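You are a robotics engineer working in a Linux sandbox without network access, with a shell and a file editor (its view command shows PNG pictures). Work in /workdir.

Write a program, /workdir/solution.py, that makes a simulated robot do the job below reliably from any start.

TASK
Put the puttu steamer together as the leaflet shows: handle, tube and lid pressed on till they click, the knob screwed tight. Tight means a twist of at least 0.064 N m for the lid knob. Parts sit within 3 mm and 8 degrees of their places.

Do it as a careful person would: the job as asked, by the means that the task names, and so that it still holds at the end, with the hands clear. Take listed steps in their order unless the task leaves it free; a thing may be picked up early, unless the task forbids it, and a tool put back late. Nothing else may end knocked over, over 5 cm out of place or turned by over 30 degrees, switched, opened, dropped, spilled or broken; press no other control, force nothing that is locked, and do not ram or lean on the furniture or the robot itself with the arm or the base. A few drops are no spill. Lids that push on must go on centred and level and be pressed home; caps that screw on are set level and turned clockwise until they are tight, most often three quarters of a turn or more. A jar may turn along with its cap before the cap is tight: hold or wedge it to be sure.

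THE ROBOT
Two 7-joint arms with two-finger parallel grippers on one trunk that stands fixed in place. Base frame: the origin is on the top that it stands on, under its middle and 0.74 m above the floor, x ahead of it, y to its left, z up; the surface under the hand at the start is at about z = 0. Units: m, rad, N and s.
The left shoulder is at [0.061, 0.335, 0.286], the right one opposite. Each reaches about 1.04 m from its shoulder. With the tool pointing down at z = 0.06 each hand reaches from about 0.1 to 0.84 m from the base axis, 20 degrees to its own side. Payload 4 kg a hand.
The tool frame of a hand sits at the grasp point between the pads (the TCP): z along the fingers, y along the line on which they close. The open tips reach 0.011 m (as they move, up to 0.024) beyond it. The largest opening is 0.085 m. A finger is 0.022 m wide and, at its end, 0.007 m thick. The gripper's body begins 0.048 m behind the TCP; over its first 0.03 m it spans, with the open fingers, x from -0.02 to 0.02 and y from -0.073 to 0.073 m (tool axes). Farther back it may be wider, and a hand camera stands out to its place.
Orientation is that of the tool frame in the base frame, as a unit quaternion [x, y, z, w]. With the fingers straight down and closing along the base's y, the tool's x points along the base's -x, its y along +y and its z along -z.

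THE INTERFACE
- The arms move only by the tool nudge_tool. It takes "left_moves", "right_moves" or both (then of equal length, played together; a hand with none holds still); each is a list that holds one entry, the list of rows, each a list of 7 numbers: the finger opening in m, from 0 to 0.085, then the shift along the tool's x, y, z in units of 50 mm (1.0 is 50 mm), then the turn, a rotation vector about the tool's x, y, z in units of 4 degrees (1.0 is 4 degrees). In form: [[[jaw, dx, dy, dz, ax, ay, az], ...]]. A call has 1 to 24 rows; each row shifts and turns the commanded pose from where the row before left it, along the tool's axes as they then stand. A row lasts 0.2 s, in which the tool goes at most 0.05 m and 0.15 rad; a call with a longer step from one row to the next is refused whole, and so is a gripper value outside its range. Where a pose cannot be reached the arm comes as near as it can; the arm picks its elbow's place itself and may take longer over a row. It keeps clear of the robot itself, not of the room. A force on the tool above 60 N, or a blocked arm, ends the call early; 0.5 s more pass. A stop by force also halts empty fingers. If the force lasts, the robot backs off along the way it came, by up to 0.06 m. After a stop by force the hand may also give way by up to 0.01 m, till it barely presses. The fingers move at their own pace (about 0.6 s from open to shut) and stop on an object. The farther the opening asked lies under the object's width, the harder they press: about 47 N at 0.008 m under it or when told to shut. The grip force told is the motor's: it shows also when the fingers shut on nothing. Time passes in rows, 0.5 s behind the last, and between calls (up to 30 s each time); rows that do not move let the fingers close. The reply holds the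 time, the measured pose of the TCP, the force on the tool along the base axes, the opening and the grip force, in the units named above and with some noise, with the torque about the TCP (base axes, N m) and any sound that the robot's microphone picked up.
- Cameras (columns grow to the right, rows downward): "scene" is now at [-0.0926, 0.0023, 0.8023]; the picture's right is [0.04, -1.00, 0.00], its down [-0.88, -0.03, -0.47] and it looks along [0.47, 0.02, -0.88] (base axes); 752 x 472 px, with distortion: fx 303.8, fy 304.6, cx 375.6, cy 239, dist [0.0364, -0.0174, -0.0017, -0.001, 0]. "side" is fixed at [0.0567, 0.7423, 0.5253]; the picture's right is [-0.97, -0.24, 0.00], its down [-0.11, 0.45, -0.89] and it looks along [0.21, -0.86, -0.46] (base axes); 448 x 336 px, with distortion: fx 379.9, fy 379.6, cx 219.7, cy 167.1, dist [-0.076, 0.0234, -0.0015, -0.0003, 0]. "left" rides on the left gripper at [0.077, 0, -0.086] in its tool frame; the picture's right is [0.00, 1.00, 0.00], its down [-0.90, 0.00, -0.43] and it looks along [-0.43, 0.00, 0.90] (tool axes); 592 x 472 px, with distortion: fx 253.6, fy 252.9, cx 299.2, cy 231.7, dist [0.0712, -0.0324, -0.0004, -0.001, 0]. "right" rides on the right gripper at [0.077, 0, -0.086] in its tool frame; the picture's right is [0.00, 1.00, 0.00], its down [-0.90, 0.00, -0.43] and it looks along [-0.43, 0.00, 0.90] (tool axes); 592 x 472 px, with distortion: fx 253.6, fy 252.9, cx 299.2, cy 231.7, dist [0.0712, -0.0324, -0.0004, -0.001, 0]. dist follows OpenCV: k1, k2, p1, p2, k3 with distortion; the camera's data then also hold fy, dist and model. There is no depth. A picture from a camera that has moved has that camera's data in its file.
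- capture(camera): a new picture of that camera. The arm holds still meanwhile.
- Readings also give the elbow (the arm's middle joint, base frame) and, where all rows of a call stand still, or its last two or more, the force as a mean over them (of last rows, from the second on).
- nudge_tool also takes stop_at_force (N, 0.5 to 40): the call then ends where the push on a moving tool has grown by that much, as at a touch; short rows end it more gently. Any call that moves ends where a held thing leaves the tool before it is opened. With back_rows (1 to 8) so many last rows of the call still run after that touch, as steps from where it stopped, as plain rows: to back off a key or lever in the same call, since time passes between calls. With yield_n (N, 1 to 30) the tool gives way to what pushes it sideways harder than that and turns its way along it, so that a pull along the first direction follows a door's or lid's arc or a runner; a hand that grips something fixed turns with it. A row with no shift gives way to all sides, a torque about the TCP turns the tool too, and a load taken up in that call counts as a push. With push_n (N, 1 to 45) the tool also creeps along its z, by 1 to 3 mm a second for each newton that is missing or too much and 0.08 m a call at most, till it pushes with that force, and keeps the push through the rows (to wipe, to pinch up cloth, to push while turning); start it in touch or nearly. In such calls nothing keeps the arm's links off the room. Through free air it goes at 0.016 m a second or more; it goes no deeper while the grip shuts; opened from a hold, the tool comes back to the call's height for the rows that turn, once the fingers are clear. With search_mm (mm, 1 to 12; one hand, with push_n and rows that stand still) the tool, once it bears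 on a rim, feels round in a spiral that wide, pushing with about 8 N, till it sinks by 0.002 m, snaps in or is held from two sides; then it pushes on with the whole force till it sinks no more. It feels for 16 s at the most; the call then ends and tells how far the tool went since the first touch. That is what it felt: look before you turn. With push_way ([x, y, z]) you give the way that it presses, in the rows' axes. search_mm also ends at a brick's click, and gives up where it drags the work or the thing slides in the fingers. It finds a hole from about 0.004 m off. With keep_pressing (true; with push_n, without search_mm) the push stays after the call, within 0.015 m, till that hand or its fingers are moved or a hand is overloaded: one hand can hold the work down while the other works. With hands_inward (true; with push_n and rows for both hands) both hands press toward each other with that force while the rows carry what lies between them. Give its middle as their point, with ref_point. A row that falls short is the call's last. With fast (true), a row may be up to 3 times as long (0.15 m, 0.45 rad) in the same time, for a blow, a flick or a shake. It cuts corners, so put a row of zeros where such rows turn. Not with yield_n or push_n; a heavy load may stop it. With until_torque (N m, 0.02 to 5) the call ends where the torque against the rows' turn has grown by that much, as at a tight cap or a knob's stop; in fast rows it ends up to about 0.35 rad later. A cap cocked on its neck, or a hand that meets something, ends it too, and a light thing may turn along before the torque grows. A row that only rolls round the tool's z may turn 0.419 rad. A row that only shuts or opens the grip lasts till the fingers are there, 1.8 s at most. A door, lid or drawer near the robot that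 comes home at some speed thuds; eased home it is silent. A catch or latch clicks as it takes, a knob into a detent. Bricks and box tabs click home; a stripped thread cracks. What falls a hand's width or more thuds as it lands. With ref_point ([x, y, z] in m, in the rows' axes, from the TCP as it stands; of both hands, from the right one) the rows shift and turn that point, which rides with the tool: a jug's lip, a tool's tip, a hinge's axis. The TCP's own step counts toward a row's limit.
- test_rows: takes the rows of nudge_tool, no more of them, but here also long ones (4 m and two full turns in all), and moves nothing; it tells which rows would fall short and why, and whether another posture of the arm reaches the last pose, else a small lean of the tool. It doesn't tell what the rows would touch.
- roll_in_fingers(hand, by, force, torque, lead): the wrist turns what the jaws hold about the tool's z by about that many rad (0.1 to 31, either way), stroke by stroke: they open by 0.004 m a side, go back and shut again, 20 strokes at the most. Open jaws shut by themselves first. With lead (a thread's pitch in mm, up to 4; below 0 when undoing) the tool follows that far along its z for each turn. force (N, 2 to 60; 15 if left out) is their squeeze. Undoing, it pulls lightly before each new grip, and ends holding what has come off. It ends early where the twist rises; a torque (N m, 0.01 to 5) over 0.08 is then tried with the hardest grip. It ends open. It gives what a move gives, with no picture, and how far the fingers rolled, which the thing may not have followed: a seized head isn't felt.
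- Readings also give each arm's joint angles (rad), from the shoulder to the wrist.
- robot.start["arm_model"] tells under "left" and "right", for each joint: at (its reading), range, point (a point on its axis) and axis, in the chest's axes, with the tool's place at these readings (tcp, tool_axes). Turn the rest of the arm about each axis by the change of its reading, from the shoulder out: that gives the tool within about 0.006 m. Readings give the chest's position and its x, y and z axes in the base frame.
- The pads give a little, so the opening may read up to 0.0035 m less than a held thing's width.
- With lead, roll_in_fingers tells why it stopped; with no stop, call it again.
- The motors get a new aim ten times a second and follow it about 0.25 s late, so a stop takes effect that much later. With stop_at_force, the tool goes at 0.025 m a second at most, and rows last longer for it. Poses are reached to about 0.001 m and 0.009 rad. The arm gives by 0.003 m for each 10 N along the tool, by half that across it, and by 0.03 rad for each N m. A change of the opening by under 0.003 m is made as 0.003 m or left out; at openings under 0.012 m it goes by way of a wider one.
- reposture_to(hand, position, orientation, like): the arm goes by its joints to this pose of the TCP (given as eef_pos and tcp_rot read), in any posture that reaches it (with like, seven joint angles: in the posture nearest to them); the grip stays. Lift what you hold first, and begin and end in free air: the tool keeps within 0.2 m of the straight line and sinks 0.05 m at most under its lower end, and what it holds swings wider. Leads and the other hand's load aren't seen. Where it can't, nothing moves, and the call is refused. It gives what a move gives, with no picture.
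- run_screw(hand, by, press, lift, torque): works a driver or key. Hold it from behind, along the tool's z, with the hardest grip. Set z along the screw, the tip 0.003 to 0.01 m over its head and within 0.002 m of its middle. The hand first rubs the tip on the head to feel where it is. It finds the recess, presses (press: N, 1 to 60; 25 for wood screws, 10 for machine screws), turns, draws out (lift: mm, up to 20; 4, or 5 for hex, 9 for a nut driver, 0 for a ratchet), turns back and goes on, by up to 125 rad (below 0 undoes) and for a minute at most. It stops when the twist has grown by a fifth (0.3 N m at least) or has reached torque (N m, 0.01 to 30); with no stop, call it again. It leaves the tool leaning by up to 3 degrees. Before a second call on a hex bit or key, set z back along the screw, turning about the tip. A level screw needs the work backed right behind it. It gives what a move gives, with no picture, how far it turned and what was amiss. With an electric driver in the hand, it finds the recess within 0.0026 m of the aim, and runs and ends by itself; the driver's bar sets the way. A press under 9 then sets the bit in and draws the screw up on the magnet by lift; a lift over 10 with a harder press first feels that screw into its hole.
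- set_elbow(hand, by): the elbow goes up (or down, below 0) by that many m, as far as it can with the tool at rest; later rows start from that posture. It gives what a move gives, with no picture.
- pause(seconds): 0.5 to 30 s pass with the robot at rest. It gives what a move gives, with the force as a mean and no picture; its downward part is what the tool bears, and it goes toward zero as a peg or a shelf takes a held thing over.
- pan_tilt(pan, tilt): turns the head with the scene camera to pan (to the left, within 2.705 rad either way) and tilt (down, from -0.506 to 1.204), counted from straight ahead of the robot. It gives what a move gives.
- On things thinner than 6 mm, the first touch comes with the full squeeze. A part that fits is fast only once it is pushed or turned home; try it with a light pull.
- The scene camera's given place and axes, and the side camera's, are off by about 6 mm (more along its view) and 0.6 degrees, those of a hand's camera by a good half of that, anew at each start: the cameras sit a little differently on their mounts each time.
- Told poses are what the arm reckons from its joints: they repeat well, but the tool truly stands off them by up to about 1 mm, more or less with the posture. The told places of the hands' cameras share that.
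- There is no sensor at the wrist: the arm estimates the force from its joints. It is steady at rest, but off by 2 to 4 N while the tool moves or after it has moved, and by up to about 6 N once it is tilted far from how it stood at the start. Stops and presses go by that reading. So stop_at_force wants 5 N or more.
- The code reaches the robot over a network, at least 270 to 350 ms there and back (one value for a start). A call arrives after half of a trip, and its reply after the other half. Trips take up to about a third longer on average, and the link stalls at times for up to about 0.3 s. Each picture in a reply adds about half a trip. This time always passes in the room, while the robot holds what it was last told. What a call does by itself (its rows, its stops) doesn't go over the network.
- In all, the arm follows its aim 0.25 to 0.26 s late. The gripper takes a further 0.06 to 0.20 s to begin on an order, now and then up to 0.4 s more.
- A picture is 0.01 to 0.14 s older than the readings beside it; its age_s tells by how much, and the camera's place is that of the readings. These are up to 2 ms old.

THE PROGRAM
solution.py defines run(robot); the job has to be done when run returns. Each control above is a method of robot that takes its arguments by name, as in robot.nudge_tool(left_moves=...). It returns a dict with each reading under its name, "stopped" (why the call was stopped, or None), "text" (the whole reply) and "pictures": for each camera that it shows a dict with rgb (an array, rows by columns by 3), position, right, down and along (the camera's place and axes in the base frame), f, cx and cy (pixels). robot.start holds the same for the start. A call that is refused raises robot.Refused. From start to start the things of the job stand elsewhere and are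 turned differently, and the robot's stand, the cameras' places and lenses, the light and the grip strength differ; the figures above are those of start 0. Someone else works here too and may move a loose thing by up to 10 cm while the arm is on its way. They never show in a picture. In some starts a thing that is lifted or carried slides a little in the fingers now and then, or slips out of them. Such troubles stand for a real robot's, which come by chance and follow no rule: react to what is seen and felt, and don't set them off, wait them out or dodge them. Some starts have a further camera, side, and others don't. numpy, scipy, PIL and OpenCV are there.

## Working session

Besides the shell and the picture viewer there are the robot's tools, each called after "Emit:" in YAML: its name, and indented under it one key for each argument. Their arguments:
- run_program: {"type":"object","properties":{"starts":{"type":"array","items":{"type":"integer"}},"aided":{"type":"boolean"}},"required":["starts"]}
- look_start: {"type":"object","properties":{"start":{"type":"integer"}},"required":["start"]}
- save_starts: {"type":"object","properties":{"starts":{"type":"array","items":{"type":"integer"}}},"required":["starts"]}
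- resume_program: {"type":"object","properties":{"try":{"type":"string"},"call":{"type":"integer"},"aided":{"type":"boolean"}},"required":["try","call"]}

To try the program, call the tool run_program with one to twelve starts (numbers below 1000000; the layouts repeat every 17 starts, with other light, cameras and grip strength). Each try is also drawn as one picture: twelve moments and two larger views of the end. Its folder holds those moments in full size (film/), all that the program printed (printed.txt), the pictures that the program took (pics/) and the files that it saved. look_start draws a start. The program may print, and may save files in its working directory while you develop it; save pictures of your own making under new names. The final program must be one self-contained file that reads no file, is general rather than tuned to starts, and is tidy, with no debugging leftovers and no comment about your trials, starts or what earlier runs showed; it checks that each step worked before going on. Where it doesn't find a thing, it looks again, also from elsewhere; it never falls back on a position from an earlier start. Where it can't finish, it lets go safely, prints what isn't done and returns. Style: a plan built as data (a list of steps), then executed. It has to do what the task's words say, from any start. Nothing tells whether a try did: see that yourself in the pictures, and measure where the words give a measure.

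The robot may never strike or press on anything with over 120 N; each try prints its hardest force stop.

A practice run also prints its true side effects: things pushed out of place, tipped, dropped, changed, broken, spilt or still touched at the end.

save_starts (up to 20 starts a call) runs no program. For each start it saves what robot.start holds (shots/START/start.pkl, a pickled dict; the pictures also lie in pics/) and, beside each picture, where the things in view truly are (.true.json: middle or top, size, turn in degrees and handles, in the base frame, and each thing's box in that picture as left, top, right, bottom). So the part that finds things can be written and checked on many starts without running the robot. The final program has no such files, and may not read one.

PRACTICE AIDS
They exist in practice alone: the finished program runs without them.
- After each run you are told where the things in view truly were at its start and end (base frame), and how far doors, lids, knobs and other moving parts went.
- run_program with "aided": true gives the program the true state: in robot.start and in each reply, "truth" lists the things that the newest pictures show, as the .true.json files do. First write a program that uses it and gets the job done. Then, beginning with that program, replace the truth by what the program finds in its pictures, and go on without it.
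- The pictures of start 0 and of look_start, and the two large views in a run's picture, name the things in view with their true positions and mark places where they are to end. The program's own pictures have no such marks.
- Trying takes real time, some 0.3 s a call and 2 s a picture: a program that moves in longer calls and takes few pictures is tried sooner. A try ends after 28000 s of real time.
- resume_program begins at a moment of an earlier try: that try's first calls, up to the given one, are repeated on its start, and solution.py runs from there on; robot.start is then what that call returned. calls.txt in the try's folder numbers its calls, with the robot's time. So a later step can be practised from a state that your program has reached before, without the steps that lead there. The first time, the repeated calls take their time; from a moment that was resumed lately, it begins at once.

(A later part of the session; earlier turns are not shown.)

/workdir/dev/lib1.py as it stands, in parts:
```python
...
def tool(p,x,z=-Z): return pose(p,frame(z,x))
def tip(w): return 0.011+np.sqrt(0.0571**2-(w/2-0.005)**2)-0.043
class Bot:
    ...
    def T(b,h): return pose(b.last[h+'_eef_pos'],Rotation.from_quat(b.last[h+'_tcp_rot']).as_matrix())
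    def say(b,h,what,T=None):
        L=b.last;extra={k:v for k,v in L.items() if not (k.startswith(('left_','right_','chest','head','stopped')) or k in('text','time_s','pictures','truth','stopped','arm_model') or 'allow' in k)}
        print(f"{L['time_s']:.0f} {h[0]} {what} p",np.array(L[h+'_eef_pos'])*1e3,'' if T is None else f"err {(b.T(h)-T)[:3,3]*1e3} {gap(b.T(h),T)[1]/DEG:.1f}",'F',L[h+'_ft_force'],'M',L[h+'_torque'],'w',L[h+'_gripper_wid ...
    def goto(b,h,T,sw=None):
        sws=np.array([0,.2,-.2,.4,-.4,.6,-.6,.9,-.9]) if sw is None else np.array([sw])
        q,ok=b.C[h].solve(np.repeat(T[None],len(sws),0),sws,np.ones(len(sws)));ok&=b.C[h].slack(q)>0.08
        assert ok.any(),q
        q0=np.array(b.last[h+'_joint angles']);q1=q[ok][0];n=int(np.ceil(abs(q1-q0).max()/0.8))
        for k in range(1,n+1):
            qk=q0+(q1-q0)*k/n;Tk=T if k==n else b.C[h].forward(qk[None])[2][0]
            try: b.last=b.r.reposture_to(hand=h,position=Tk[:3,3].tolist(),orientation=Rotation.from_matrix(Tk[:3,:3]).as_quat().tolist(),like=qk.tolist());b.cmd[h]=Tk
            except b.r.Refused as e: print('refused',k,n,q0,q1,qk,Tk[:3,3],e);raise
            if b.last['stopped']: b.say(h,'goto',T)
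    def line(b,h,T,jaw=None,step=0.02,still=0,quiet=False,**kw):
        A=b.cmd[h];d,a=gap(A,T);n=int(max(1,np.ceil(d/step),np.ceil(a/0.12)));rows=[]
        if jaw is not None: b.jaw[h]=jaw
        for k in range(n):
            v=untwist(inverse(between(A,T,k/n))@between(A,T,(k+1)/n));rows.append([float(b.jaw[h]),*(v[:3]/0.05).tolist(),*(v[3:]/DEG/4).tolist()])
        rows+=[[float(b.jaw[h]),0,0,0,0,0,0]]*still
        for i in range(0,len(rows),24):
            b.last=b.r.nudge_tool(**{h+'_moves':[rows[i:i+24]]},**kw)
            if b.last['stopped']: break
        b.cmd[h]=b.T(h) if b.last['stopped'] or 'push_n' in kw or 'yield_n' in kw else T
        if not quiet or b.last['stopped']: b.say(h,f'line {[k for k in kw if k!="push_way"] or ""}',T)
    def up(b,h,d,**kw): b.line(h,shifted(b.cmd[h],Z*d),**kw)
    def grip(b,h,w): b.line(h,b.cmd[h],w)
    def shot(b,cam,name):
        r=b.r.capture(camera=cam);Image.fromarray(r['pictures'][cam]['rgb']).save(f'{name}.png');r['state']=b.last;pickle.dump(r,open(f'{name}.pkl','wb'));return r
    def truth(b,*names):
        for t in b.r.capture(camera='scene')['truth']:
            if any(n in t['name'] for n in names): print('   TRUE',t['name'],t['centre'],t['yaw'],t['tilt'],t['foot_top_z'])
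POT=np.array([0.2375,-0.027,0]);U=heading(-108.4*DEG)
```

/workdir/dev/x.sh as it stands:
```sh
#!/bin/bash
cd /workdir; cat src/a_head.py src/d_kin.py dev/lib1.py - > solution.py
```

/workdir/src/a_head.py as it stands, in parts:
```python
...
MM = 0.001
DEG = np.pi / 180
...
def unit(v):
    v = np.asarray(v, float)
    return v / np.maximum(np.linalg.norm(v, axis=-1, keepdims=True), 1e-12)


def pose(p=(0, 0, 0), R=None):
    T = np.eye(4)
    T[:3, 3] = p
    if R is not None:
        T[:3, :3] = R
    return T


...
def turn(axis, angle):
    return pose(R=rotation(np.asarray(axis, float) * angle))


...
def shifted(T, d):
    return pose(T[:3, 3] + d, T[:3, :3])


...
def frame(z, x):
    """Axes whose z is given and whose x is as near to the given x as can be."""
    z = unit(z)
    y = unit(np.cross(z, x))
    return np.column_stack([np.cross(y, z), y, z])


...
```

View /workdir/runs/011_start0/film.png

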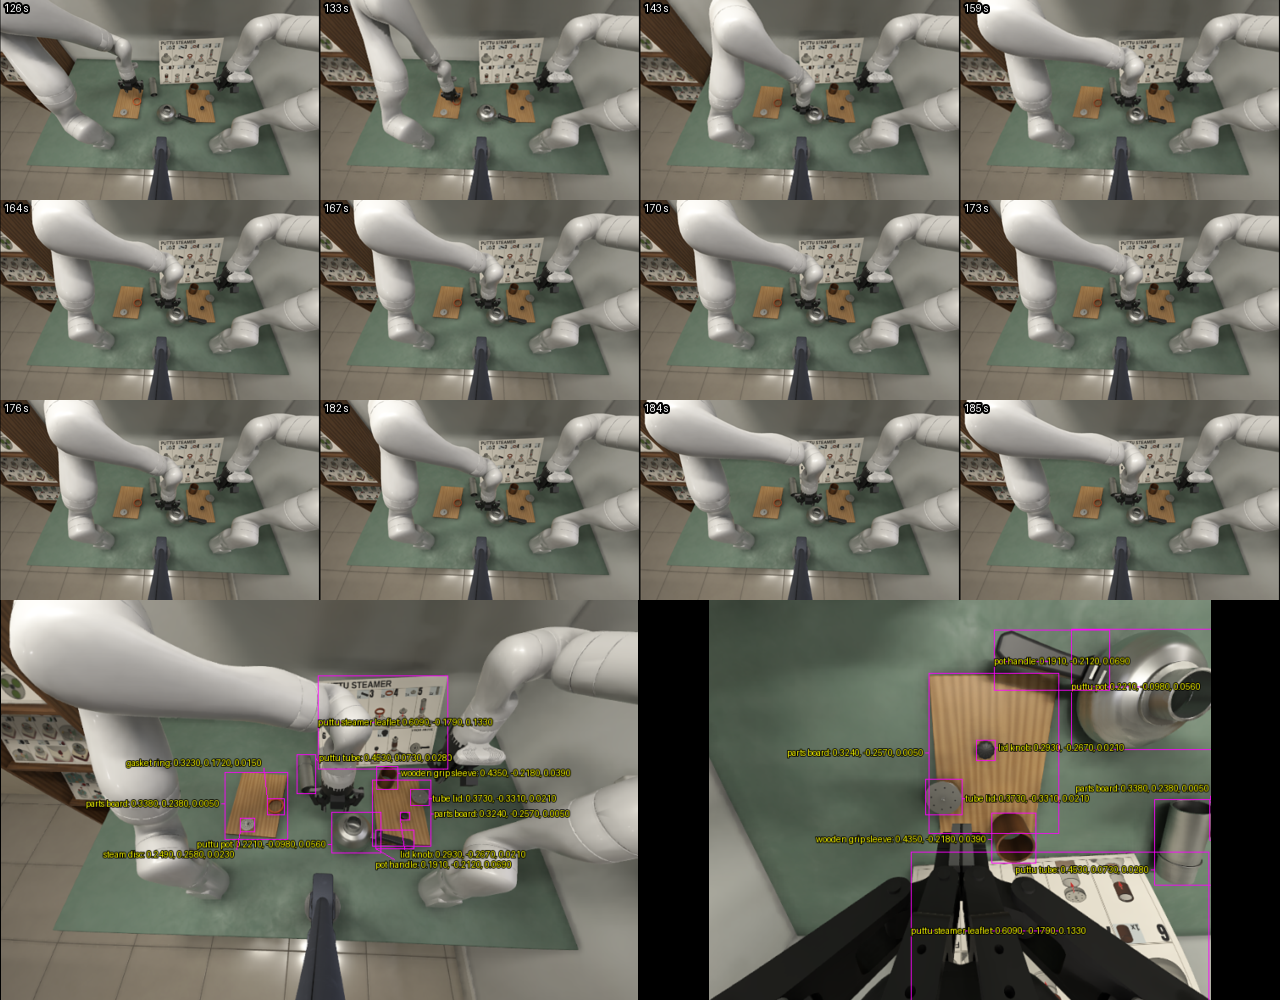

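```bash
cd /workdir; paste runs/007_start0/calls.txt runs/010_start0/calls.txt runs/011_start0/calls.txt | head -100; cat runs/007_start0/printed.txt | head -50; cat runs/006_start0/calls.txt | head -3
```

```text
1 2.3 s reposture_to	1 2.3 s reposture_to	1 2.3 s reposture_to
2 3.8 s nudge_tool	2 3.8 s nudge_tool	2 3.8 s nudge_tool
3 6.2 s nudge_tool	3 6.2 s nudge_tool	3 6.2 s nudge_tool
4 7.4 s nudge_tool	4 7.4 s nudge_tool	4 7.4 s nudge_tool
5 9.9 s nudge_tool	5 9.9 s nudge_tool	5 9.9 s nudge_tool
6 13.1 s reposture_to	6 13.1 s reposture_to	6 13.1 s reposture_to
7 16.2 s reposture_to	7 16.2 s reposture_to	7 16.2 s reposture_to
8 19.4 s reposture_to	8 19.4 s reposture_to	8 19.4 s reposture_to
9 22.5 s reposture_to	9 22.5 s reposture_to	9 22.5 s reposture_to
10 25.6 s reposture_to	10 25.6 s reposture_to	10 25.6 s reposture_to
11 28.7 s reposture_to	11 28.7 s reposture_to	11 28.7 s reposture_to
12 31.8 s reposture_to	12 31.8 s reposture_to	12 31.8 s reposture_to
13 35.0 s reposture_to	13 35.0 s reposture_to	13 35.0 s reposture_to
14 36.6 s nudge_tool	14 36.6 s nudge_tool	14 36.6 s nudge_tool
15 39.5 s nudge_tool	15 39.5 s nudge_tool	15 39.5 s nudge_tool
16 40.6 s nudge_tool	16 40.6 s nudge_tool	16 40.6 s nudge_tool
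17 42.5 s nudge_tool	17 42.5 s nudge_tool	17 42.5 s nudge_tool
18 42.8 s capture	18 42.8 s capture	18 42.8 s capture
19 43.3 s capture	19 43.3 s capture	19 43.3 s capture
20 45.3 s nudge_tool	20 45.3 s nudge_tool	20 45.3 s nudge_tool
21 47.3 s reposture_to	21 47.3 s reposture_to	21 47.3 s reposture_to
22 50.6 s reposture_to	22 50.6 s reposture_to	22 50.6 s reposture_to
23 54.0 s reposture_to	23 54.0 s reposture_to	23 54.0 s reposture_to
24 57.3 s reposture_to	24 57.3 s reposture_to	24 57.3 s reposture_to
25 60.7 s reposture_to	25 60.7 s reposture_to	25 60.7 s reposture_to
26 64.0 s reposture_to	26 64.0 s reposture_to	26 64.0 s reposture_to
27 65.4 s nudge_tool	27 65.4 s nudge_tool	27 65.4 s nudge_tool
28 67.2 s nudge_tool	28 67.2 s nudge_tool	28 67.2 s nudge_tool
29 69.1 s nudge_tool	29 69.1 s nudge_tool	29 69.1 s nudge_tool
30 72.2 s nudge_tool	30 72.2 s nudge_tool	30 72.2 s nudge_tool
31 72.5 s capture	31 72.5 s capture	31 72.5 s capture
32 74.3 s nudge_tool	32 74.3 s nudge_tool	32 74.3 s nudge_tool
33 76.2 s nudge_tool	33 76.2 s nudge_tool	33 76.2 s nudge_tool
34 78.4 s nudge_tool	34 78.4 s nudge_tool	34 78.4 s nudge_tool
35 80.7 s nudge_tool	35 80.7 s nudge_tool	35 80.7 s nudge_tool
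36 82.9 s nudge_tool	36 82.9 s nudge_tool	36 82.9 s nudge_tool
37 85.1 s nudge_tool	37 85.1 s nudge_tool	37 85.1 s nudge_tool
38 87.4 s nudge_tool	38 87.4 s nudge_tool	38 87.4 s nudge_tool
39 89.6 s nudge_tool	39 89.6 s nudge_tool	39 89.6 s nudge_tool
40 89.9 s capture	40 89.9 s capture	40 89.9 s capture
41 91.8 s nudge_tool	41 91.8 s nudge_tool	41 91.8 s nudge_tool
42 92.9 s nudge_tool	42 92.9 s nudge_tool	42 92.9 s nudge_tool
43 95.2 s nudge_tool	43 95.2 s nudge_tool	43 95.2 s nudge_tool
44 96.8 s nudge_tool	44 96.8 s nudge_tool	44 96.8 s nudge_tool
45 97.2 s capture	45 97.2 s capture	45 97.2 s capture
46 100.4 s reposture_to	46 100.4 s reposture_to	46 100.4 s reposture_to
47 103.4 s reposture_to	47 103.4 s reposture_to	47 103.4 s reposture_to
48 106.5 s reposture_to	48 106.5 s reposture_to	48 106.5 s reposture_to
49 109.5 s reposture_to	49 109.5 s reposture_to	49 109.5 s reposture_to
50 112.5 s reposture_to	50 112.5 s reposture_to	50 112.5 s reposture_to
51 115.6 s reposture_to	51 115.6 s reposture_to	51 115.6 s reposture_to
52 118.6 s reposture_to	52 118.6 s reposture_to	52 118.6 s reposture_to
53 121.6 s reposture_to	53 121.6 s reposture_to	53 121.6 s reposture_to
54 124.0 s reposture_to	54 124.0 s reposture_to	54 124.0 s reposture_to
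55 126.4 s reposture_to	55 126.4 s reposture_to	55 126.4 s reposture_to
56 127.7 s nudge_tool	56 127.7 s nudge_tool	56 127.7 s nudge_tool
57 129.8 s nudge_tool	57 129.7 s nudge_tool	57 129.7 s nudge_tool
58 131.1 s nudge_tool	58 130.9 s nudge_tool	58 130.9 s nudge_tool
59 131.4 s capture	59 131.3 s capture	59 131.3 s capture
60 132.9 s nudge_tool	60 133.0 s nudge_tool	60 133.0 s nudge_tool
61 133.2 s capture	61 133.4 s capture	61 133.4 s capture
62 134.6 s nudge_tool	62 134.1 s capture	62 134.1 s capture
63 134.9 s capture	63 135.5 s nudge_tool	63 135.5 s nudge_tool
64 136.5 s nudge_tool	64 135.8 s capture	64 135.8 s capture
65 136.8 s capture	65 136.7 s capture	65 136.7 s capture
66 138.3 s nudge_tool	66 138.9 s nudge_tool	66 137.7 s nudge_tool
67 138.6 s capture	67 139.2 s capture	67 138.0 s capture
68 140.9 s nudge_tool	68 139.7 s capture	68 138.5 s capture
69 141.2 s capture	69 140.4 s capture	69 139.2 s capture
70 143.6 s nudge_tool	70 140.9 s capture	70 139.7 s capture
	71 144.3 s nudge_tool	71 143.1 s nudge_tool
	72 145.6 s nudge_tool	72 144.5 s nudge_tool
	73 145.9 s capture	73 144.8 s capture
	74 146.6 s capture	74 145.4 s capture
	75 148.1 s nudge_tool	75 147.3 s nudge_tool
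	76 148.4 s capture	76 147.7 s capture
	77 149.1 s capture	77 148.3 s capture
	78 150.5 s nudge_tool	78 150.0 s nudge_tool
	79 150.8 s capture	79 150.3 s capture
	80 151.5 s capture	80 150.9 s capture
	81 153.2 s nudge_tool	81 152.7 s nudge_tool
	82 153.6 s capture	82 153.0 s capture
	83 154.2 s capture	83 153.6 s capture
	84 155.6 s nudge_tool	84 155.2 s nudge_tool
	85 155.9 s capture	85 155.5 s capture
	86 156.5 s capture	86 156.2 s capture
	87 158.2 s nudge_tool	87 157.8 s nudge_tool
	88 158.5 s capture	88 159.2 s nudge_tool
	89 159.1 s capture	89 160.3 s nudge_tool
		90 160.7 s capture
		91 162.9 s nudge_tool
		92 163.3 s capture
		93 163.9 s capture
		94 165.7 s nudge_tool
		95 166.1 s capture
		96 166.7 s capture
		97 168.7 s nudge_tool
		98 169.1 s capture
		99 169.8 s capture
		100 172.0 s nudge_tool
4 r line  p [ 261.3 -311.4  189. ] err [-0.3  -0.2  -0.04] 0.2 F [-0.1, -1.1, 0.2] M [0.32, -0.07, 0.1] w 0.05 0.0  
6 r line  p [ 261.2 -310.8   39. ] err [-0.4   0.4  -0.04] 0.2 F [-0.8, -1.4, 0.2] M [0.26, -0.1, 0.08] w 0.05 0.1  
7 r line  p [ 261.4 -310.9   39.1] err [-0.2   0.3   0.06] 0.1 F [-0.7, -2.0, 0.5] M [0.36, -0.09, 0.02] w 0.026 47.2  
10 r line  p [ 261.5 -311.1  189.7] err [-0.1   0.1   0.66] 0.2 F [0.5, 0.0, 0.0] M [0.14, -0.01, 0.14] w 0.026 46.9  
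37 r line  p [ 213.1 -100.3  109.6] err [-0.28 -0.17  0.06] 0.2 F [0.4, -0.2, 0.7] M [0.13, 0.02, 0.16] w 0.026 46.7  
40 r line ['stop_at_force'] p [ 213.  -100.1   90.5] err [-0.38  0.03 -0.04] 0.2 F [-0.3, -2.2, 1.4] M [0.51, -0.15, 0.2] w 0.026 46.5  
41 r line  p [213.1 -99.9  90.6] err [-0.28  0.23  0.06] 0.2 F [0.6, -1.7, 2.2] M [0.44, -0.01, 0.17] w 0.0504 0.0  
42 r line  p [ 212.9 -100.1  190.9] err [-0.48  0.03  0.36] 0.3 F [1.3, -1.0, 0.1] M [0.26, 0.17, -0.02] w 0.0504 0.2  
   TRUE puttu pot [0.234, -0.038, 0.056] -109.0 0 [0.0, 0.112]
   TRUE pot handle [0.197, -0.149, 0.07] -108.0 0 [0.059, 0.081]
45 r line  p [ 212.6 -100.1  190.4] err [-0.78  0.03 -0.14] 0.2 F [1.5, -1.5, 0.3] M [0.35, 0.18, -0.04] w 0.0 37.6  
65 l line  p [250.7  12.2 184.9] err [ 0.12 -0.13 -0.2 ] 0.3 F [2.1, -0.9, 0.2] M [0.06, 0.29, -0.17] w 0.0704 0.0  
67 l line  p [240.  -18.4 112. ] err [-0.22  0.42 -0.15] 0.3 F [0.4, 0.4, 0.3] M [-0.03, -0.06, -0.16] w 0.0704 0.0  
69 l line  p [240.1 -18.4 112.3] err [-0.12  0.42  0.15] 0.2 F [-0.6, 1.1, 1.1] M [-0.09, -0.19, -0.06] w 0.0461 46.9  
72 l line ['push_n', 'keep_pressing'] p [240.1 -18.2 112.1] err [-0.12  0.62 -0.05] 0.3 F [-5.5, 5.7, 34.3] M [-0.08, -0.33, 0.19] w 0.0461 46.7  
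   TRUE puttu pot [0.234, -0.038, 0.056] -108.0 0 [0.0, 0.112]
   TRUE pot handle [0.198, -0.149, 0.07] -107.0 0 [0.059, 0.081]
74 r line  p [ 211.5 -104.8  109.1] err [-0.12  0.01 -0.9 ] 0.4 F [1.5, 0.0, 0.5] M [-0.01, 0.25, 0.14] w 0.0 37.3  
76 r line ['stop_at_force'] p [ 211.7 -105.   105.3] err [ 0.08 -0.19  3.3 ] 0.3 F [1.8, -0.4, 1.9] M [0.06, 0.32, 0.15] w 0.0 36.8 stopped in row 5 (right hand): the force on the tool changed by as muc 
78 r line ['push_n'] p [ 211.9 -104.8  105.2] err [ 0.2  0.2 -0.1] 0.1 F [0.5, -2.3, 12.1] M [0.05, 0.31, 0.13] w 0.0 37.1  
78 l  p [240.1 -18.3 112.1]  F [-5.5, 4.1, 32.8] M [-0.05, -0.4, 0.16] w 0.0461 46.7  
81 r line ['push_n'] p [ 211.9 -104.8  105.1] err [ 0.   0.  -0.1] 0.0 F [-0.1, -3.2, 17.6] M [0.04, 0.33, 0.12] w 0.0 37.2  
81 l  p [240.1 -18.3 112.1]  F [-5.5, 4.1, 32.8] M [-0.07, -0.38, 0.17] w 0.0461 47.0  
83 r line ['push_n'] p [ 211.9 -104.8  105.1] err [0. 0. 0.] 0.0 F [-0.3, -3.7, 20.6] M [-0.01, 0.35, 0.1] w 0.0 36.7  
83 l  p [240.1 -18.3 112.1]  F [-3.1, 6.7, 37.9] M [0.49, 0.78, -0.43] w 0.0461 46.5  
85 r line ['push_n'] p [ 212.  -104.8  105. ] err [ 0.1  0.  -0.1] 0.0 F [-0.8, -4.1, 23.4] M [0.01, 0.35, 0.1] w 0.0 37.1  
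85 l  p [240.  -18.4 112.1]  F [-3.2, 6.6, 38.0] M [0.5, 0.76, -0.42] w 0.0461 46.6  
87 r line ['push_n'] p [ 212.  -104.8  105. ] err [0. 0. 0.] 0.0 F [-1.5, -5.1, 29.0] M [-0.01, 0.38, 0.1] w 0.0 36.2  
87 l  p [240.  -18.4 112.1]  F [-5.5, 4.0, 32.8] M [-0.06, -0.37, 0.13] w 0.0461 47.1  
90 r line ['push_n'] p [ 211.7 -105.1  104. ] err [-0.3 -0.3 -1. ] 0.0 F [-1.8, -6.6, 33.4] M [0.01, 0.41, 0.12] w 0.0 37.3  {'heard': 'snap'}
90 l  p [240.  -18.4 112.1]  F [-3.2, 6.4, 37.8] M [0.47, 0.74, -0.41] w 0.0461 46.6  {'heard': 'snap'}
   TRUE puttu pot [0.234, -0.038, 0.056] -108.0 0 [0.0, 0.112]
   TRUE pot handle [0.198, -0.15, 0.069] -108.0 0 [0.058, 0.08]
92 r line  p [ 211.5 -105.1  172.3] err [ -0.2   0.  -11.7] 0.1 F [-0.3, -0.7, -0.7] M [0.11, -0.18, 0.02] w 0.0 38.0  
93 l line  p [241.  -19.3 111.9] err [ 0.9 -1.1 -5.2] 0.2 F [-1.2, -0.9, 21.1] M [0.15, 0.17, -0.18] w 0.0461 46.7  
95 l line  p [241.  -18.5 112. ] err [ 0.9 -0.3 -5.1] 0.2 F [-0.1, 0.6, -1.1] M [-0.27, -0.11, -0.13] w 0.0704 0.0  
97 l line  p [250.3  11.8 171.4] err [ -0.28  -0.53 -13.7 ] 0.4 F [0.4, -0.8, -0.8] M [-0.08, -0.01, -0.15] w 0.0704 0.0  
   TRUE puttu pot [0.235, -0.038, 0.056] -108.0 0 [0.0, 0.112]
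   TRUE pot handle [0.199, -0.15, 0.069] -108.0 0 [0.058, 0.08]
128 l line  p [334.2 180.  151.4] err [ 0.2   0.   -0.14] 0.2 F [-2.0, -0.7, -0.5] M [0.15, -0.25, 0.0] w 0.0756 0.0  
130 l line  p [334.1 180.3  31.2] err [ 0.1   0.3  -0.34] 0.2 F [0.2, -0.2, -1.5] M [-0.05, 0.02, 0.01] w 0.0756 0.1  
131 l line  p [334.2 180.3  31.6] err [0.2  0.3  0.06] 0.2 F [0.5, -0.2, -0.9] M [-0.05, 0.06, 0.0] w 0.0624 0.1  
133 l line  p [334.2 180.3  31.6] err [0.2  0.3  0.06] 0.2 F [0.6, -0.1, -0.9] M [-0.06, 0.05, 0.0] w 0.0584 0.0  
135 l line  p [334.1 180.3  31.7] err [0.1  0.3  0.16] 0.2 F [0.4, -0.2, -0.8] M [-0.06, 0.01, 0.02] w 0.0524 0.0  
136 l line  p [334.2 180.3  31.5] err [ 0.2   0.3  -0.04] 0.2 F [0.6, -0.2, -0.8] M [-0.06, 0.04, 0.01] w 0.0519 0.5  
138 l line  p [334.2 180.3  31.5] err [ 0.2   0.3  -0.04] 0.2 F [0.3, 0.2, -0.8] M [-0.12, 0.01, 0.02] w 0.05 1.5  
141 l line  p [334.1 179.9  33.8] err [ 0.1  -0.1   2.26] 0.2 F [-0.6, 0.0, 4.4] M [0.06, -0.2, 0.06] w 0.0272 47.0  
144 l line  p [333.8 180.   33.9] err [-0.2   0.    2.36] 0.1 F [0.2, -0.2, -0.5] M [0.08, -0.11, 0.07] w 0.0756 0.0  
1 2.3 s reposture_to
2 3.8 s nudge_tool
3 6.2 s nudge_tool
```

```bash
cd /workdir
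python - <<'EOF'
s=open('dev/lib1.py').read()
s=s.replace("""f'line {[k for k in kw if k!="push_way"] or ""}',T)\n""","""f'line {[k for k in kw if k!="push_way"] or ""}',T)\n        if b.last['stopped'] and not kw: print(b.last['stopped']);raise SystemError('stopped')\n""")
s=s.replace("POT=np.array([0.2375","""    def where(b,name,cam='scene'):
        return np.array([t for t in b.r.capture(camera=cam)['truth'] if name in t['name']][0]['centre'])
POT=np.array([0.2375""")
open('dev/lib1.py','w').write(s)
EOF
dev/x.sh <<'EOF'
POT=np.array([0.2381,-0.0271,0])
def run(robot):
    b=Bot(robot);h='left';b.jaw[h]=0.03
    C=np.array([0.334,0.18,0]);off=Y*0.025
    G=tool(C+off+Z*(0.0145+tip(0.004)),X)
    b.line(h,shifted(G,Z*0.03),0.025);b.line(h,G,0.025);b.grip(h,0.0);b.up(h,0.14)
    rel=np.array([0.6,-24.6,-25.7])*MM
    P=tool(POT+Z*(0.112+0.0045)-rel,X);b.line(h,shifted(P,Z*0.03));b.line(h,shifted(P,Z*0.005))
    b.line(h,shifted(P,Z*-0.006),step=0.002,stop_at_force=8,still=2);b.truth('ring')
    b.grip(h,0.016);b.up(h,0.02);b.truth('ring')
    P=tool(POT+Z*(0.120+tip(0.049)),X);b.line(h,shifted(P,Z*0.02),0.049);b.line(h,shifted(P,Z*0.003));b.shot(h,'over')
    for dz in (-0.002,-0.005,-0.010,-0.016,-0.022,-0.025,-0.028):
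        b.line(h,shifted(P,Z*dz),step=0.002,stop_at_force=20,still=2);b.shot(h,f'd{dz}');b.truth('ring')
    b.up(h,0.07);b.shot(h,'end');b.truth('ring','pot')
EOF
```

```text
(no output)
```

Emit:
resume_program:
  try: "007_start0"
  call: 56
  aided: true

```text
start 0: the program crashed; ended at 137 s after 5 calls; force stops 0; side effects: none; picture: runs/012_start0/film.png
truly, at the start (base frame, m): puttu pot middle [0.234, -0.038, 0.056], turned -108.0 degrees; gasket ring middle [0.334, 0.18, 0.015], turned 72.0 degrees; steam disc middle [0.249, 0.257, 0.023], turned -41.0 degrees; wooden grip sleeve middle [0.435, -0.218, 0.039], turned 47.0 degrees; puttu tube middle [0.453, 0.073, 0.028], turned -77.0 degrees; tube lid middle [0.373, -0.331, 0.021], turned 37.0 degrees; lid knob middle [0.293, -0.267, 0.021], turned -111.0 degrees; pot handle middle [0.21, -0.313, 0.021], turned -178.0 degrees; puttu steamer leaflet middle [0.609, -0.179, 0.133], turned -85.0 degrees; parts board middle [0.324, -0.257, 0.005], turned -89.0 degrees; parts board middle [0.338, 0.238, 0.005], turned -93.0 degrees
truly, at the end (base frame, m): 
130 l line  p [334.8 205.5  69.3] err [ 0.8   0.5  -0.22] 0.2 F [-1.4, 0.3, 0.5] M [-0.14, -0.23, -0.06] w 0.0244 0.0  
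131 l line  p [334.  205.7  39.4] err [ 0.    0.7  -0.12] 0.2 F [-1.2, -0.5, 0.1] M [0.01, -0.17, 0.03] w 0.0244 0.1  
132 l line  p [334.1 205.7  39.8] err [0.1  0.7  0.28] 0.1 F [-1.1, -0.5, 0.4] M [0.02, -0.16, 0.01] w 0.008 47.1  
135 l line  p [334.2 205.1 180.1] err [0.2  0.1  0.58] 0.1 F [-0.7, -0.9, -1.1] M [-0.1, -0.14, -0.05] w 0.008 46.4  
137 l line  p [255.8  36.1 173. ] err [18.3 38.6  0.8] 0.2 F [-0.7, 1.6, -1.6] M [-0.21, -0.12, -0.03] w 0.0 37.7 stopped in row 10 (left hand): the held thing left the tool; the comma 
stopped in row 10 (left hand): the held thing left the tool; the commanded pose is now the measured one
Traceback (most recent call last):
  File "solution.py", line 225, in run
    P=tool(POT+Z*(0.112+0.0045)-rel,X);b.line(h,shifted(P,Z*0.03));b.line(h,shifted(P,Z*0.005))
                                       ~~~~~~^^^^^^^^^^^^^^^^^^^^^
  File "solution.py", line 207, in line
    if b.last['stopped'] and not kw: print(b.last['stopped']);raise SystemError('stopped')
                                                              ^^^^^^^^^^^^^^^^^^^^^^^^^^^^
SystemError: stopped
```

View /workdir/runs/012_start0/film.png

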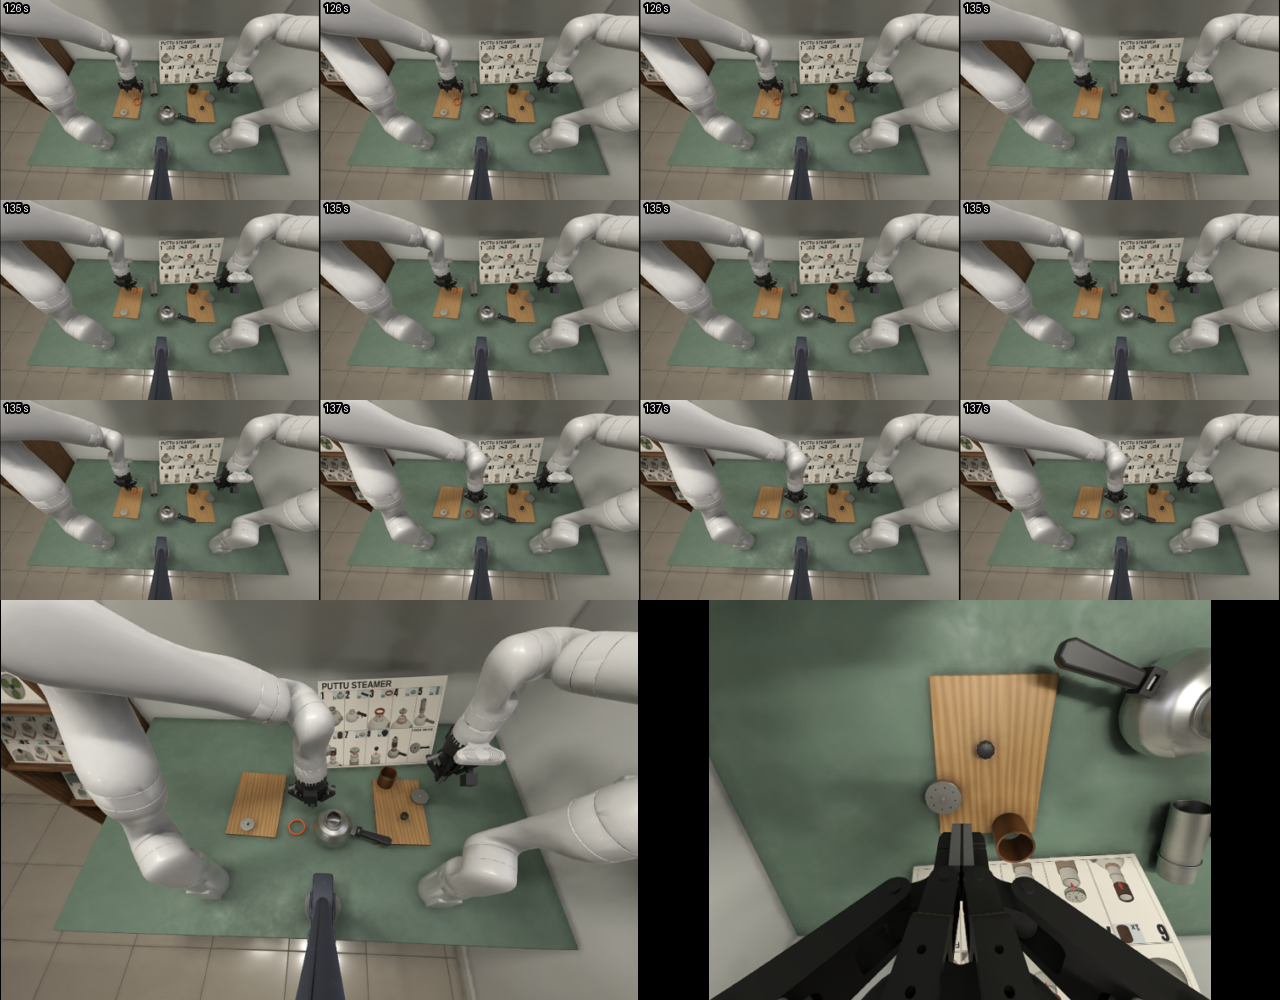

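```bash
cd /workdir
dev/x.sh <<'EOF'
POT=np.array([0.2381,-0.0271,0])
def run(robot):
    b=Bot(robot);h='left';b.jaw[h]=0.03
    for k in range(4):
        try:
            C=b.where('ring');off=Y*0.025
            G=tool(C+off+Z*(-0.0028+tip(0.004)),X)
            b.line(h,shifted(G,Z*0.14),0.025);b.line(h,G,0.025);b.grip(h,0.0);b.up(h,0.14)
            rel=b.where('ring',h)-b.T(h)[:3,3];print(rel*1e3)
            P=tool(POT+Z*(0.112+0.0045)-rel,X);b.line(h,shifted(P,Z*0.03));b.line(h,shifted(P,Z*0.005))
            break
        except SystemError: b.cmd[h]=b.T(h)
    b.truth('ring')
    b.line(h,shifted(P,Z*-0.006),step=0.001,stop_at_force=8,still=2);b.truth('ring')
    b.grip(h,0.016);b.up(h,0.02);b.truth('ring')
    P=tool(POT+Z*(0.120+tip(0.049)),X);b.line(h,shifted(P,Z*0.02),0.049);b.line(h,shifted(P,Z*0.003));b.shot(h,'over')
    for dz in (-0.002,-0.005,-0.010,-0.016,-0.022,-0.025,-0.028):
        b.line(h,shifted(P,Z*dz),step=0.002,stop_at_force=20,still=2);b.shot(h,f'd{dz}');b.truth('ring')
    b.up(h,0.07);b.shot(h,'end');b.truth('ring','pot')
EOF
```

```text
(no output)
```

Emit:
resume_program:
  try: "007_start0"
  call: 56
  aided: true

```text
start 0: the program ran to its end; ended at 175 s after 41 calls; force stops 0; side effects: none; picture: runs/013_start0/film.png
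truly, at the start (base frame, m): puttu pot middle [0.234, -0.038, 0.056], turned -108.0 degrees; gasket ring middle [0.334, 0.18, 0.015], turned 72.0 degrees; steam disc middle [0.249, 0.257, 0.023], turned -41.0 degrees; wooden grip sleeve middle [0.435, -0.218, 0.039], turned 47.0 degrees; puttu tube middle [0.453, 0.073, 0.028], turned -77.0 degrees; tube lid middle [0.373, -0.331, 0.021], turned 37.0 degrees; lid knob middle [0.293, -0.267, 0.021], turned -111.0 degrees; pot handle middle [0.21, -0.313, 0.021], turned -178.0 degrees; puttu steamer leaflet middle [0.609, -0.179, 0.133], turned -85.0 degrees; parts board middle [0.324, -0.257, 0.005], turned -89.0 degrees; parts board middle [0.338, 0.238, 0.005], turned -93.0 degrees
truly, at the end (base frame, m): puttu pot middle [0.235, -0.038, 0.056], turned -108.0 degrees; gasket ring middle [0.239, -0.027, 0.093], turned 74.0 degrees; steam disc middle [0.249, 0.257, 0.023], turned -41.0 degrees; wooden grip sleeve middle [0.435, -0.218, 0.039], turned 47.0 degrees; puttu tube middle [0.453, 0.073, 0.028], turned -77.0 degrees; tube lid middle [0.373, -0.331, 0.021], turned 37.0 degrees; lid knob middle [0.293, -0.267, 0.021], turned -111.0 degrees; pot handle middle [0.199, -0.149, 0.069], turned -108.0 degrees; parts board middle [0.324, -0.257, 0.005], turned -89.0 degrees; parts board middle [0.338, 0.238, 0.005], turned -93.0 degrees; puttu steamer leaflet middle [0.609, -0.179, 0.133], turned -85.0 degrees
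 TRUE gasket ring [0.239, -0.026, 0.121] 74.0 0 [0.116, 0.126]
145 l line ['stop_at_force'] p [238.5  -1.5 136.2] err [1.  0.1 3. ] 0.2 F [-2.0, 1.7, 6.3] M [-0.09, -0.15, -0.04] w 0.008 47.4  
   TRUE gasket ring [0.239, -0.027, 0.114] 74.0 2 [0.109, 0.12]
147 l line  p [238.5  -1.5 136.2] err [1.  0.1 3. ] 0.2 F [-1.1, -0.1, -1.0] M [-0.01, -0.22, -0.03] w 0.0155 0.0  
148 l line  p [237.9  -0.8 152.6] err [ 0.4  0.8 -0.6] 0.2 F [-0.7, -0.8, -1.0] M [0.08, -0.1, 0.0] w 0.0155 0.0  
   TRUE gasket ring [0.239, -0.027, 0.114] 74.0 2 [0.109, 0.12]
150 l line  p [238.4 -26.5 161. ] err [ 0.3   0.6  -0.67] 0.2 F [-0.8, 1.5, 0.2] M [-0.21, -0.04, -0.05] w 0.0489 0.0  
151 l line  p [238.8 -26.  143.9] err [ 0.7   1.1  -0.77] 0.2 F [0.6, -1.3, -0.5] M [0.13, 0.09, 0.09] w 0.0489 0.1  
153 l line ['stop_at_force'] p [239.  -26.4 139.6] err [ 0.9   0.7  -0.07] 0.3 F [-1.1, -0.6, 1.1] M [-0.08, -0.2, 0.15] w 0.0489 0.1  
   TRUE gasket ring [0.239, -0.027, 0.114] 74.0 0 [0.109, 0.119]
156 l line ['stop_at_force'] p [238.9 -26.8 138.4] err [0.8  0.3  1.73] 0.3 F [-1.3, 0.1, 5.1] M [-0.01, -0.13, 0.14] w 0.0489 0.4  
   TRUE gasket ring [0.239, -0.027, 0.113] 74.0 0 [0.108, 0.118]
159 l line ['stop_at_force'] p [238.9 -27.  135.9] err [0.8  0.1  4.23] 0.4 F [-1.5, 0.8, 11.1] M [-0.06, -0.07, 0.1] w 0.0491 2.3  
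   TRUE gasket ring [0.239, -0.027, 0.11] 74.0 0 [0.106, 0.115]
162 l line ['stop_at_force'] p [238.6 -27.4 130.3] err [ 0.5  -0.3   4.63] 0.3 F [-3.1, 1.7, 12.6] M [-0.09, -0.25, 0.06] w 0.0496 3.1  
   TRUE gasket ring [0.239, -0.027, 0.105] 74.0 0 [0.1, 0.11]
165 l line ['stop_at_force'] p [238.5 -27.3 124.7] err [ 0.4  -0.2   5.03] 0.3 F [-0.9, 1.5, 13.1] M [-0.05, 0.1, 0.02] w 0.0496 3.5  
   TRUE gasket ring [0.239, -0.027, 0.099] 74.0 0 [0.095, 0.104]
168 l line ['stop_at_force'] p [238.6 -27.4 121.6] err [ 0.5  -0.3   4.93] 0.3 F [-0.3, 0.6, 12.8] M [0.01, 0.14, 0.02] w 0.0496 3.2  
   TRUE gasket ring [0.239, -0.027, 0.096] 74.0 0 [0.091, 0.101]
171 l line ['stop_at_force'] p [238.6 -27.5 118.2] err [ 0.5  -0.4   4.53] 0.3 F [-1.6, -0.1, 11.8] M [0.1, -0.05, 0.01] w 0.0491 2.3  
   TRUE gasket ring [0.239, -0.027, 0.093] 74.0 0 [0.088, 0.097]
174 l line  p [238.4 -27.  183.4] err [ 0.3   0.1  -0.27] 0.2 F [-0.8, -0.5, -0.8] M [0.03, -0.14, 0.04] w 0.0489 0.0  
   TRUE puttu pot [0.235, -0.038, 0.056] -108.0 0 [0.0, 0.112]
   TRUE gasket ring [0.239, -0.027, 0.093] 74.0 0 [0.088, 0.097]
   TRUE pot handle [0.199, -0.149, 0.069] -108.0 0 [0.058, 0.08]
```

```bash
cd /workdir; tail -4 runs/013_start0/calls.txt
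dev/x.sh <<'EOF'
POT=np.array([0.2384,-0.0271,0])
def run(robot):
    b=Bot(robot);h='left';b.truth('ring','pot')
    P=tool(POT+Z*(0.096+tip(0.049)),X);b.line(h,shifted(P,Z*0.005),0.049);b.line(h,shifted(P,-Z*0.012),step=0.001,stop_at_force=28,still=2);b.truth('ring');b.up(h,0.09)
    C=b.where('disc');z=np.array([0.2,0,-1]);G=tool(C+Z*(-0.002)-unit(z)*tip(0.012),X,z)
    b.line(h,shifted(G,Z*0.15),0.035);b.line(h,G);b.grip(h,0);b.up(h,0.14);b.shot(h,'disc')
    rel=b.where('disc',h)-b.T(h)[:3,3];print(rel*1e3)
    P=pose(POT+Z*(0.112+0.0125)-rel,G[:3,:3]);b.line(h,shifted(P,Z*0.03));b.shot(h,'disc_over');b.shot('side','disc_side');b.truth('disc')
    b.line(h,shifted(P,Z*0.003));b.line(h,shifted(P,Z*-0.012),step=0.001,stop_at_force=6,still=2);b.truth('disc');b.grip(h,0.03);b.up(h,0.04);b.truth('disc');b.shot(h,'disc_on');b.up(h,0.05)
    a=unit([-0.974,-0.225,-0.017]);c=np.array([0.453,0.073,0.028]);tube=pose(c-0.07*a,frame(a,Z))
    phi=60*DEG;g=pose((0,0,0.10),frame(-Z*np.cos(phi)-X*np.sin(phi),-Z));g=g@pose((0,0,-0.010))
    G=tube@g;b.line(h,shifted(G,Z*0.14),0.08);b.line(h,G);b.shot(h,'tube_open');b.grip(h,0);b.up(h,0.2);b.shot(h,'tube_held');b.truth('tube')
EOF
```

```text
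94 171.9 s capture
95 173.7 s nudge_tool
96 174.0 s capture
97 174.7 s capture
```

Emit:
resume_program:
  try: "013_start0"
  call: 95
  aided: true

```text
start 0: the program ran to its end; ended at 226 s after 31 calls; force stops 0; side effects: none; picture: runs/014_start0/film.png
truly, at the start (base frame, m): puttu pot middle [0.234, -0.038, 0.056], turned -108.0 degrees; gasket ring middle [0.334, 0.18, 0.015], turned 72.0 degrees; steam disc middle [0.249, 0.257, 0.023], turned -41.0 degrees; wooden grip sleeve middle [0.435, -0.218, 0.039], turned 47.0 degrees; puttu tube middle [0.453, 0.073, 0.028], turned -77.0 degrees; tube lid middle [0.373, -0.331, 0.021], turned 37.0 degrees; lid knob middle [0.293, -0.267, 0.021], turned -111.0 degrees; pot handle middle [0.21, -0.313, 0.021], turned -178.0 degrees; puttu steamer leaflet middle [0.609, -0.179, 0.133], turned -85.0 degrees; parts board middle [0.324, -0.257, 0.005], turned -89.0 degrees; parts board middle [0.338, 0.238, 0.005], turned -93.0 degrees
truly, at the end (base frame, m): puttu pot middle [0.234, -0.052, 0.056], turned -115.0 degrees; gasket ring middle [0.301, 0.086, 0.005], turned -72.0 degrees; steam disc middle [0.249, 0.257, 0.023], turned -41.0 degrees; wooden grip sleeve middle [0.435, -0.218, 0.039], turned 47.0 degrees; puttu tube middle [0.453, 0.073, 0.028], turned -77.0 degrees; tube lid middle [0.373, -0.331, 0.021], turned 37.0 degrees; lid knob middle [0.293, -0.267, 0.021], turned -111.0 degrees; pot handle middle [0.186, -0.159, 0.069], turned -114.0 degrees; parts board middle [0.324, -0.257, 0.005], turned -89.0 degrees; parts board middle [0.338, 0.238, 0.005], turned -93.0 degrees; puttu steamer leaflet middle [0.609, -0.179, 0.133], turned -85.0 degrees
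17, -0.11, 0.0] w 0.0491 0.0  
187 l line  p [244.5 257.4 195.6] err [ 0.42  0.4  -0.  ] 0.2 F [-0.9, 0.4, -0.8] M [-0.09, -0.19, -0.07] w 0.0351 0.0  
188 l line  p [244.8 256.5 175.5] err [  0.72  -0.5  129.9 ] 0.3 F [-0.4, 1.5, -0.6] M [-0.31, -0.02, 0.02] w 0.0351 0.0  {'left hand out of reach, approached as far as the arm can': 'row 2 (row 2: joint 4 at its end (1 is at the shoulder); short by 0.018 m and 0.0 rad)'}
190 l line  p [244.8 256.5 175.6] err [  0.72  -0.5  130.  ] 0.3 F [-0.5, 1.5, -0.7] M [-0.31, -0.03, 0.02] w 0.0 33.3  
192 l line  p [244.7 256.4 316.7] err [  0.62  -0.6  131.1 ] 0.2 F [0.1, 0.6, -1.0] M [-0.15, 0.0, -0.05] w 0.0 33.7  
[   4.3    0.6 -293.7]
200 l line  p [235.7 -13.3 564. ] err [  1.6  14.4 115.8] 0.4 F [-0.2, 0.7, -0.9] M [-0.11, -0.04, -0.03] w 0.0 33.1  {'left hand out of reach, approached as far as the arm can': 'row 20 (row 20: joint 6 at its end (1 is at the shoulder); short by 0.021 m and 0.017 rad)'}
   TRUE steam disc [0.249, 0.257, 0.023] -41.0 0 [0.01, 0.035]
203 l line  p [236.  -13.4 537.9] err [  1.9  14.3 116.7] 0.6 F [-1.7, 1.1, 1.0] M [-0.16, -0.17, 0.01] w 0.0 33.4  
208 l line ['stop_at_force'] p [235.9 -12.9 523.4] err [  1.8  14.8 117.2] 0.6 F [-0.2, 0.0, 0.1] M [-0.01, 0.05, -0.05] w 0.0 33.3  
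   TRUE steam disc [0.249, 0.257, 0.023] -41.0 0 [0.01, 0.035]
209 l line  p [235.9 -12.9 523.3] err [  1.8  14.8 117.1] 0.6 F [-0.1, 0.0, 0.1] M [0.0, 0.06, -0.05] w 0.03 0.1  
211 l line  p [235.  -13.2 563. ] err [  0.9  14.5 116.8] 0.6 F [-0.3, -0.4, 0.9] M [0.13, 0.0, -0.01] w 0.03 0.0  
   TRUE steam disc [0.249, 0.257, 0.023] -41.0 0 [0.01, 0.035]
213 l line  p [234.7 -11.8 568.2] err [ 0.6 15.9 72. ] 1.3 F [0.1, -0.2, -0.6] M [0.03, 0.02, -0.01] w 0.03 0.0  {'left hand out of reach, approached as far as the arm can': 'row 1 (row 1: joint 6 at its end (1 is at the shoulder); short by 0.011 m and 0.017 rad)'}
218 l line  p [423.3  73.8 249.3] err [ 4.54  8.71 73.24] 1.1 F [-1.6, 1.8, 0.3] M [-0.15, -0.01, -0.05] w 0.0804 0.1  
220 l line  p [425.3  71.2 109.4] err [ 6.54  6.11 73.34] 1.2 F [-1.1, -0.4, -0.5] M [0.13, -0.02, 0.14] w 0.0804 0.0  
222 l line  p [425.1  71.  109.7] err [ 6.34  5.91 73.64] 1.3 F [-0.8, -0.3, -0.5] M [0.13, 0.01, 0.13] w 0.0 37.8  
225 l line  p [422.6  74.2 309.6] err [ 3.84  9.11 73.54] 1.2 F [-0.9, 1.5, -0.2] M [-0.05, 0.08, -0.09] w 0.0 37.9  
   TRUE puttu tube [0.453, 0.073, 0.028] -77.0 91 [-0.011, 0.067]
   TRUE tube lid [0.373, -0.331, 0.021] 37.0 0 [0.01, 0.031]
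```

```bash
cd /workdir
python - <<'EOF'
s=open('dev/lib1.py').read()
s=s.replace("        if b.last['stopped'] and not kw:","        if any('out of reach' in k for k in b.last): b.say(h,'short');raise ValueError('short')\n        if b.last['stopped'] and not kw:")
s=s.replace("if b.last['stopped']: b.say(h,'goto',T)","if b.last['stopped']: b.say(h,'goto',T);raise SystemError('stopped')")
s=s.replace("POT=np.array([0.2375","""    def thing(b,name,cam='scene'):
        return [t for t in b.r.capture(camera=cam)['truth'] if name in t['name']][0]
POT=np.array([0.2375""")
s=s.replace("    def say(b,h,what,T=None):\n","    mute=False\n    def say(b,h,what,T=None):\n        if b.mute and not b.last['stopped']: return\n")
open('dev/lib1.py','w').write(s)
open('dev/e1.py','w').write('''
POT=np.array([0.2376,-0.027,0])
def ring(b):
    h='left';b.mute=True
    for k in range(4):
        try:
            C=b.where('ring');off=Y*0.025
            G=tool(C+off+Z*(-0.0028+tip(0.004)),X)
            b.goto(h,shifted(G,Z*0.14));b.line(h,G,0.025);b.grip(h,0.0);b.up(h,0.14)
            rel=np.array([0.3,-24.6,-23])*MM
            P=tool(POT+Z*(0.112+0.0045)-rel,X);b.line(h,shifted(P,Z*0.03));b.line(h,shifted(P,Z*0.005))
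            break
        except SystemError: b.cmd[h]=b.T(h);b.line(h,tool((0.35,0.25,0.25),X))
    b.line(h,shifted(P,Z*-0.006),step=0.001,stop_at_force=8);b.grip(h,0.016);b.up(h,0.02)
    P=tool(POT+Z*(0.120+tip(0.049)),X);b.line(h,shifted(P,Z*0.02),0.049);b.line(h,shifted(P,Z*0.003));b.mute=False
    b.line(h,shifted(P,Z*-0.036),step=0.002,stop_at_force=28,still=2);b.truth('ring');b.up(h,0.09)
def disc(b):
    h='left';z=unit([-0.3,0,-1])
    for k in range(3):
        try:
            C=b.where('disc');G=tool(C+Z*0.001-z*tip(0.012),X,z)
            b.goto(h,shifted(G,Z*0.15));b.line(h,G,0.035);b.grip(h,0);b.up(h,0.14);b.shot(h,'disc')
            rel=b.where('disc',h)-b.T(h)[:3,3];print(rel*1e3)
            P=pose(POT+Z*(0.112+0.0125)-rel,G[:3,:3]);b.goto(h,shifted(P,Z*0.03));b.shot(h,'disc_over');b.shot('side','disc_side');b.truth('disc');break
        except SystemError: b.cmd[h]=b.T(h);b.line(h,tool((0.35,0.25,0.25),X))
    b.line(h,shifted(P,Z*0.003));b.line(h,shifted(P,Z*-0.012),step=0.001,stop_at_force=6,still=2);b.truth('disc');b.grip(h,0.03);b.up(h,0.04);b.truth('disc');b.shot(h,'disc_on');b.up(h,0.05)
''')
EOF
(cat dev/e1.py; cat <<'EOF'
def run(robot):
    b=Bot(robot);h='left'
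    ring(b);disc(b)
    a=unit([-0.974,-0.225,-0.017]);c=np.array([0.453,0.073,0.028]);tube=pose(c-0.07*a,frame(a,Z))
    phi=60*DEG;g=pose((0,0,0.10),frame(-Z*np.cos(phi)-X*np.sin(phi),-Z));g=g@pose((0,0,0.0))
    G=tube@g;b.goto(h,shifted(G,Z*0.14));b.line(h,G,0.08);b.shot(h,'tube_open');b.grip(h,0);b.up(h,0.25);b.shot(h,'tube_held');b.truth('tube')
    P=pose(POT+Z*0.150)@turn(Z,60*DEG)@g;b.goto(h,P);b.shot(h,'tube_over');b.truth('tube','pot')
EOF
) | dev/x.sh
```

```text
(no output)
```

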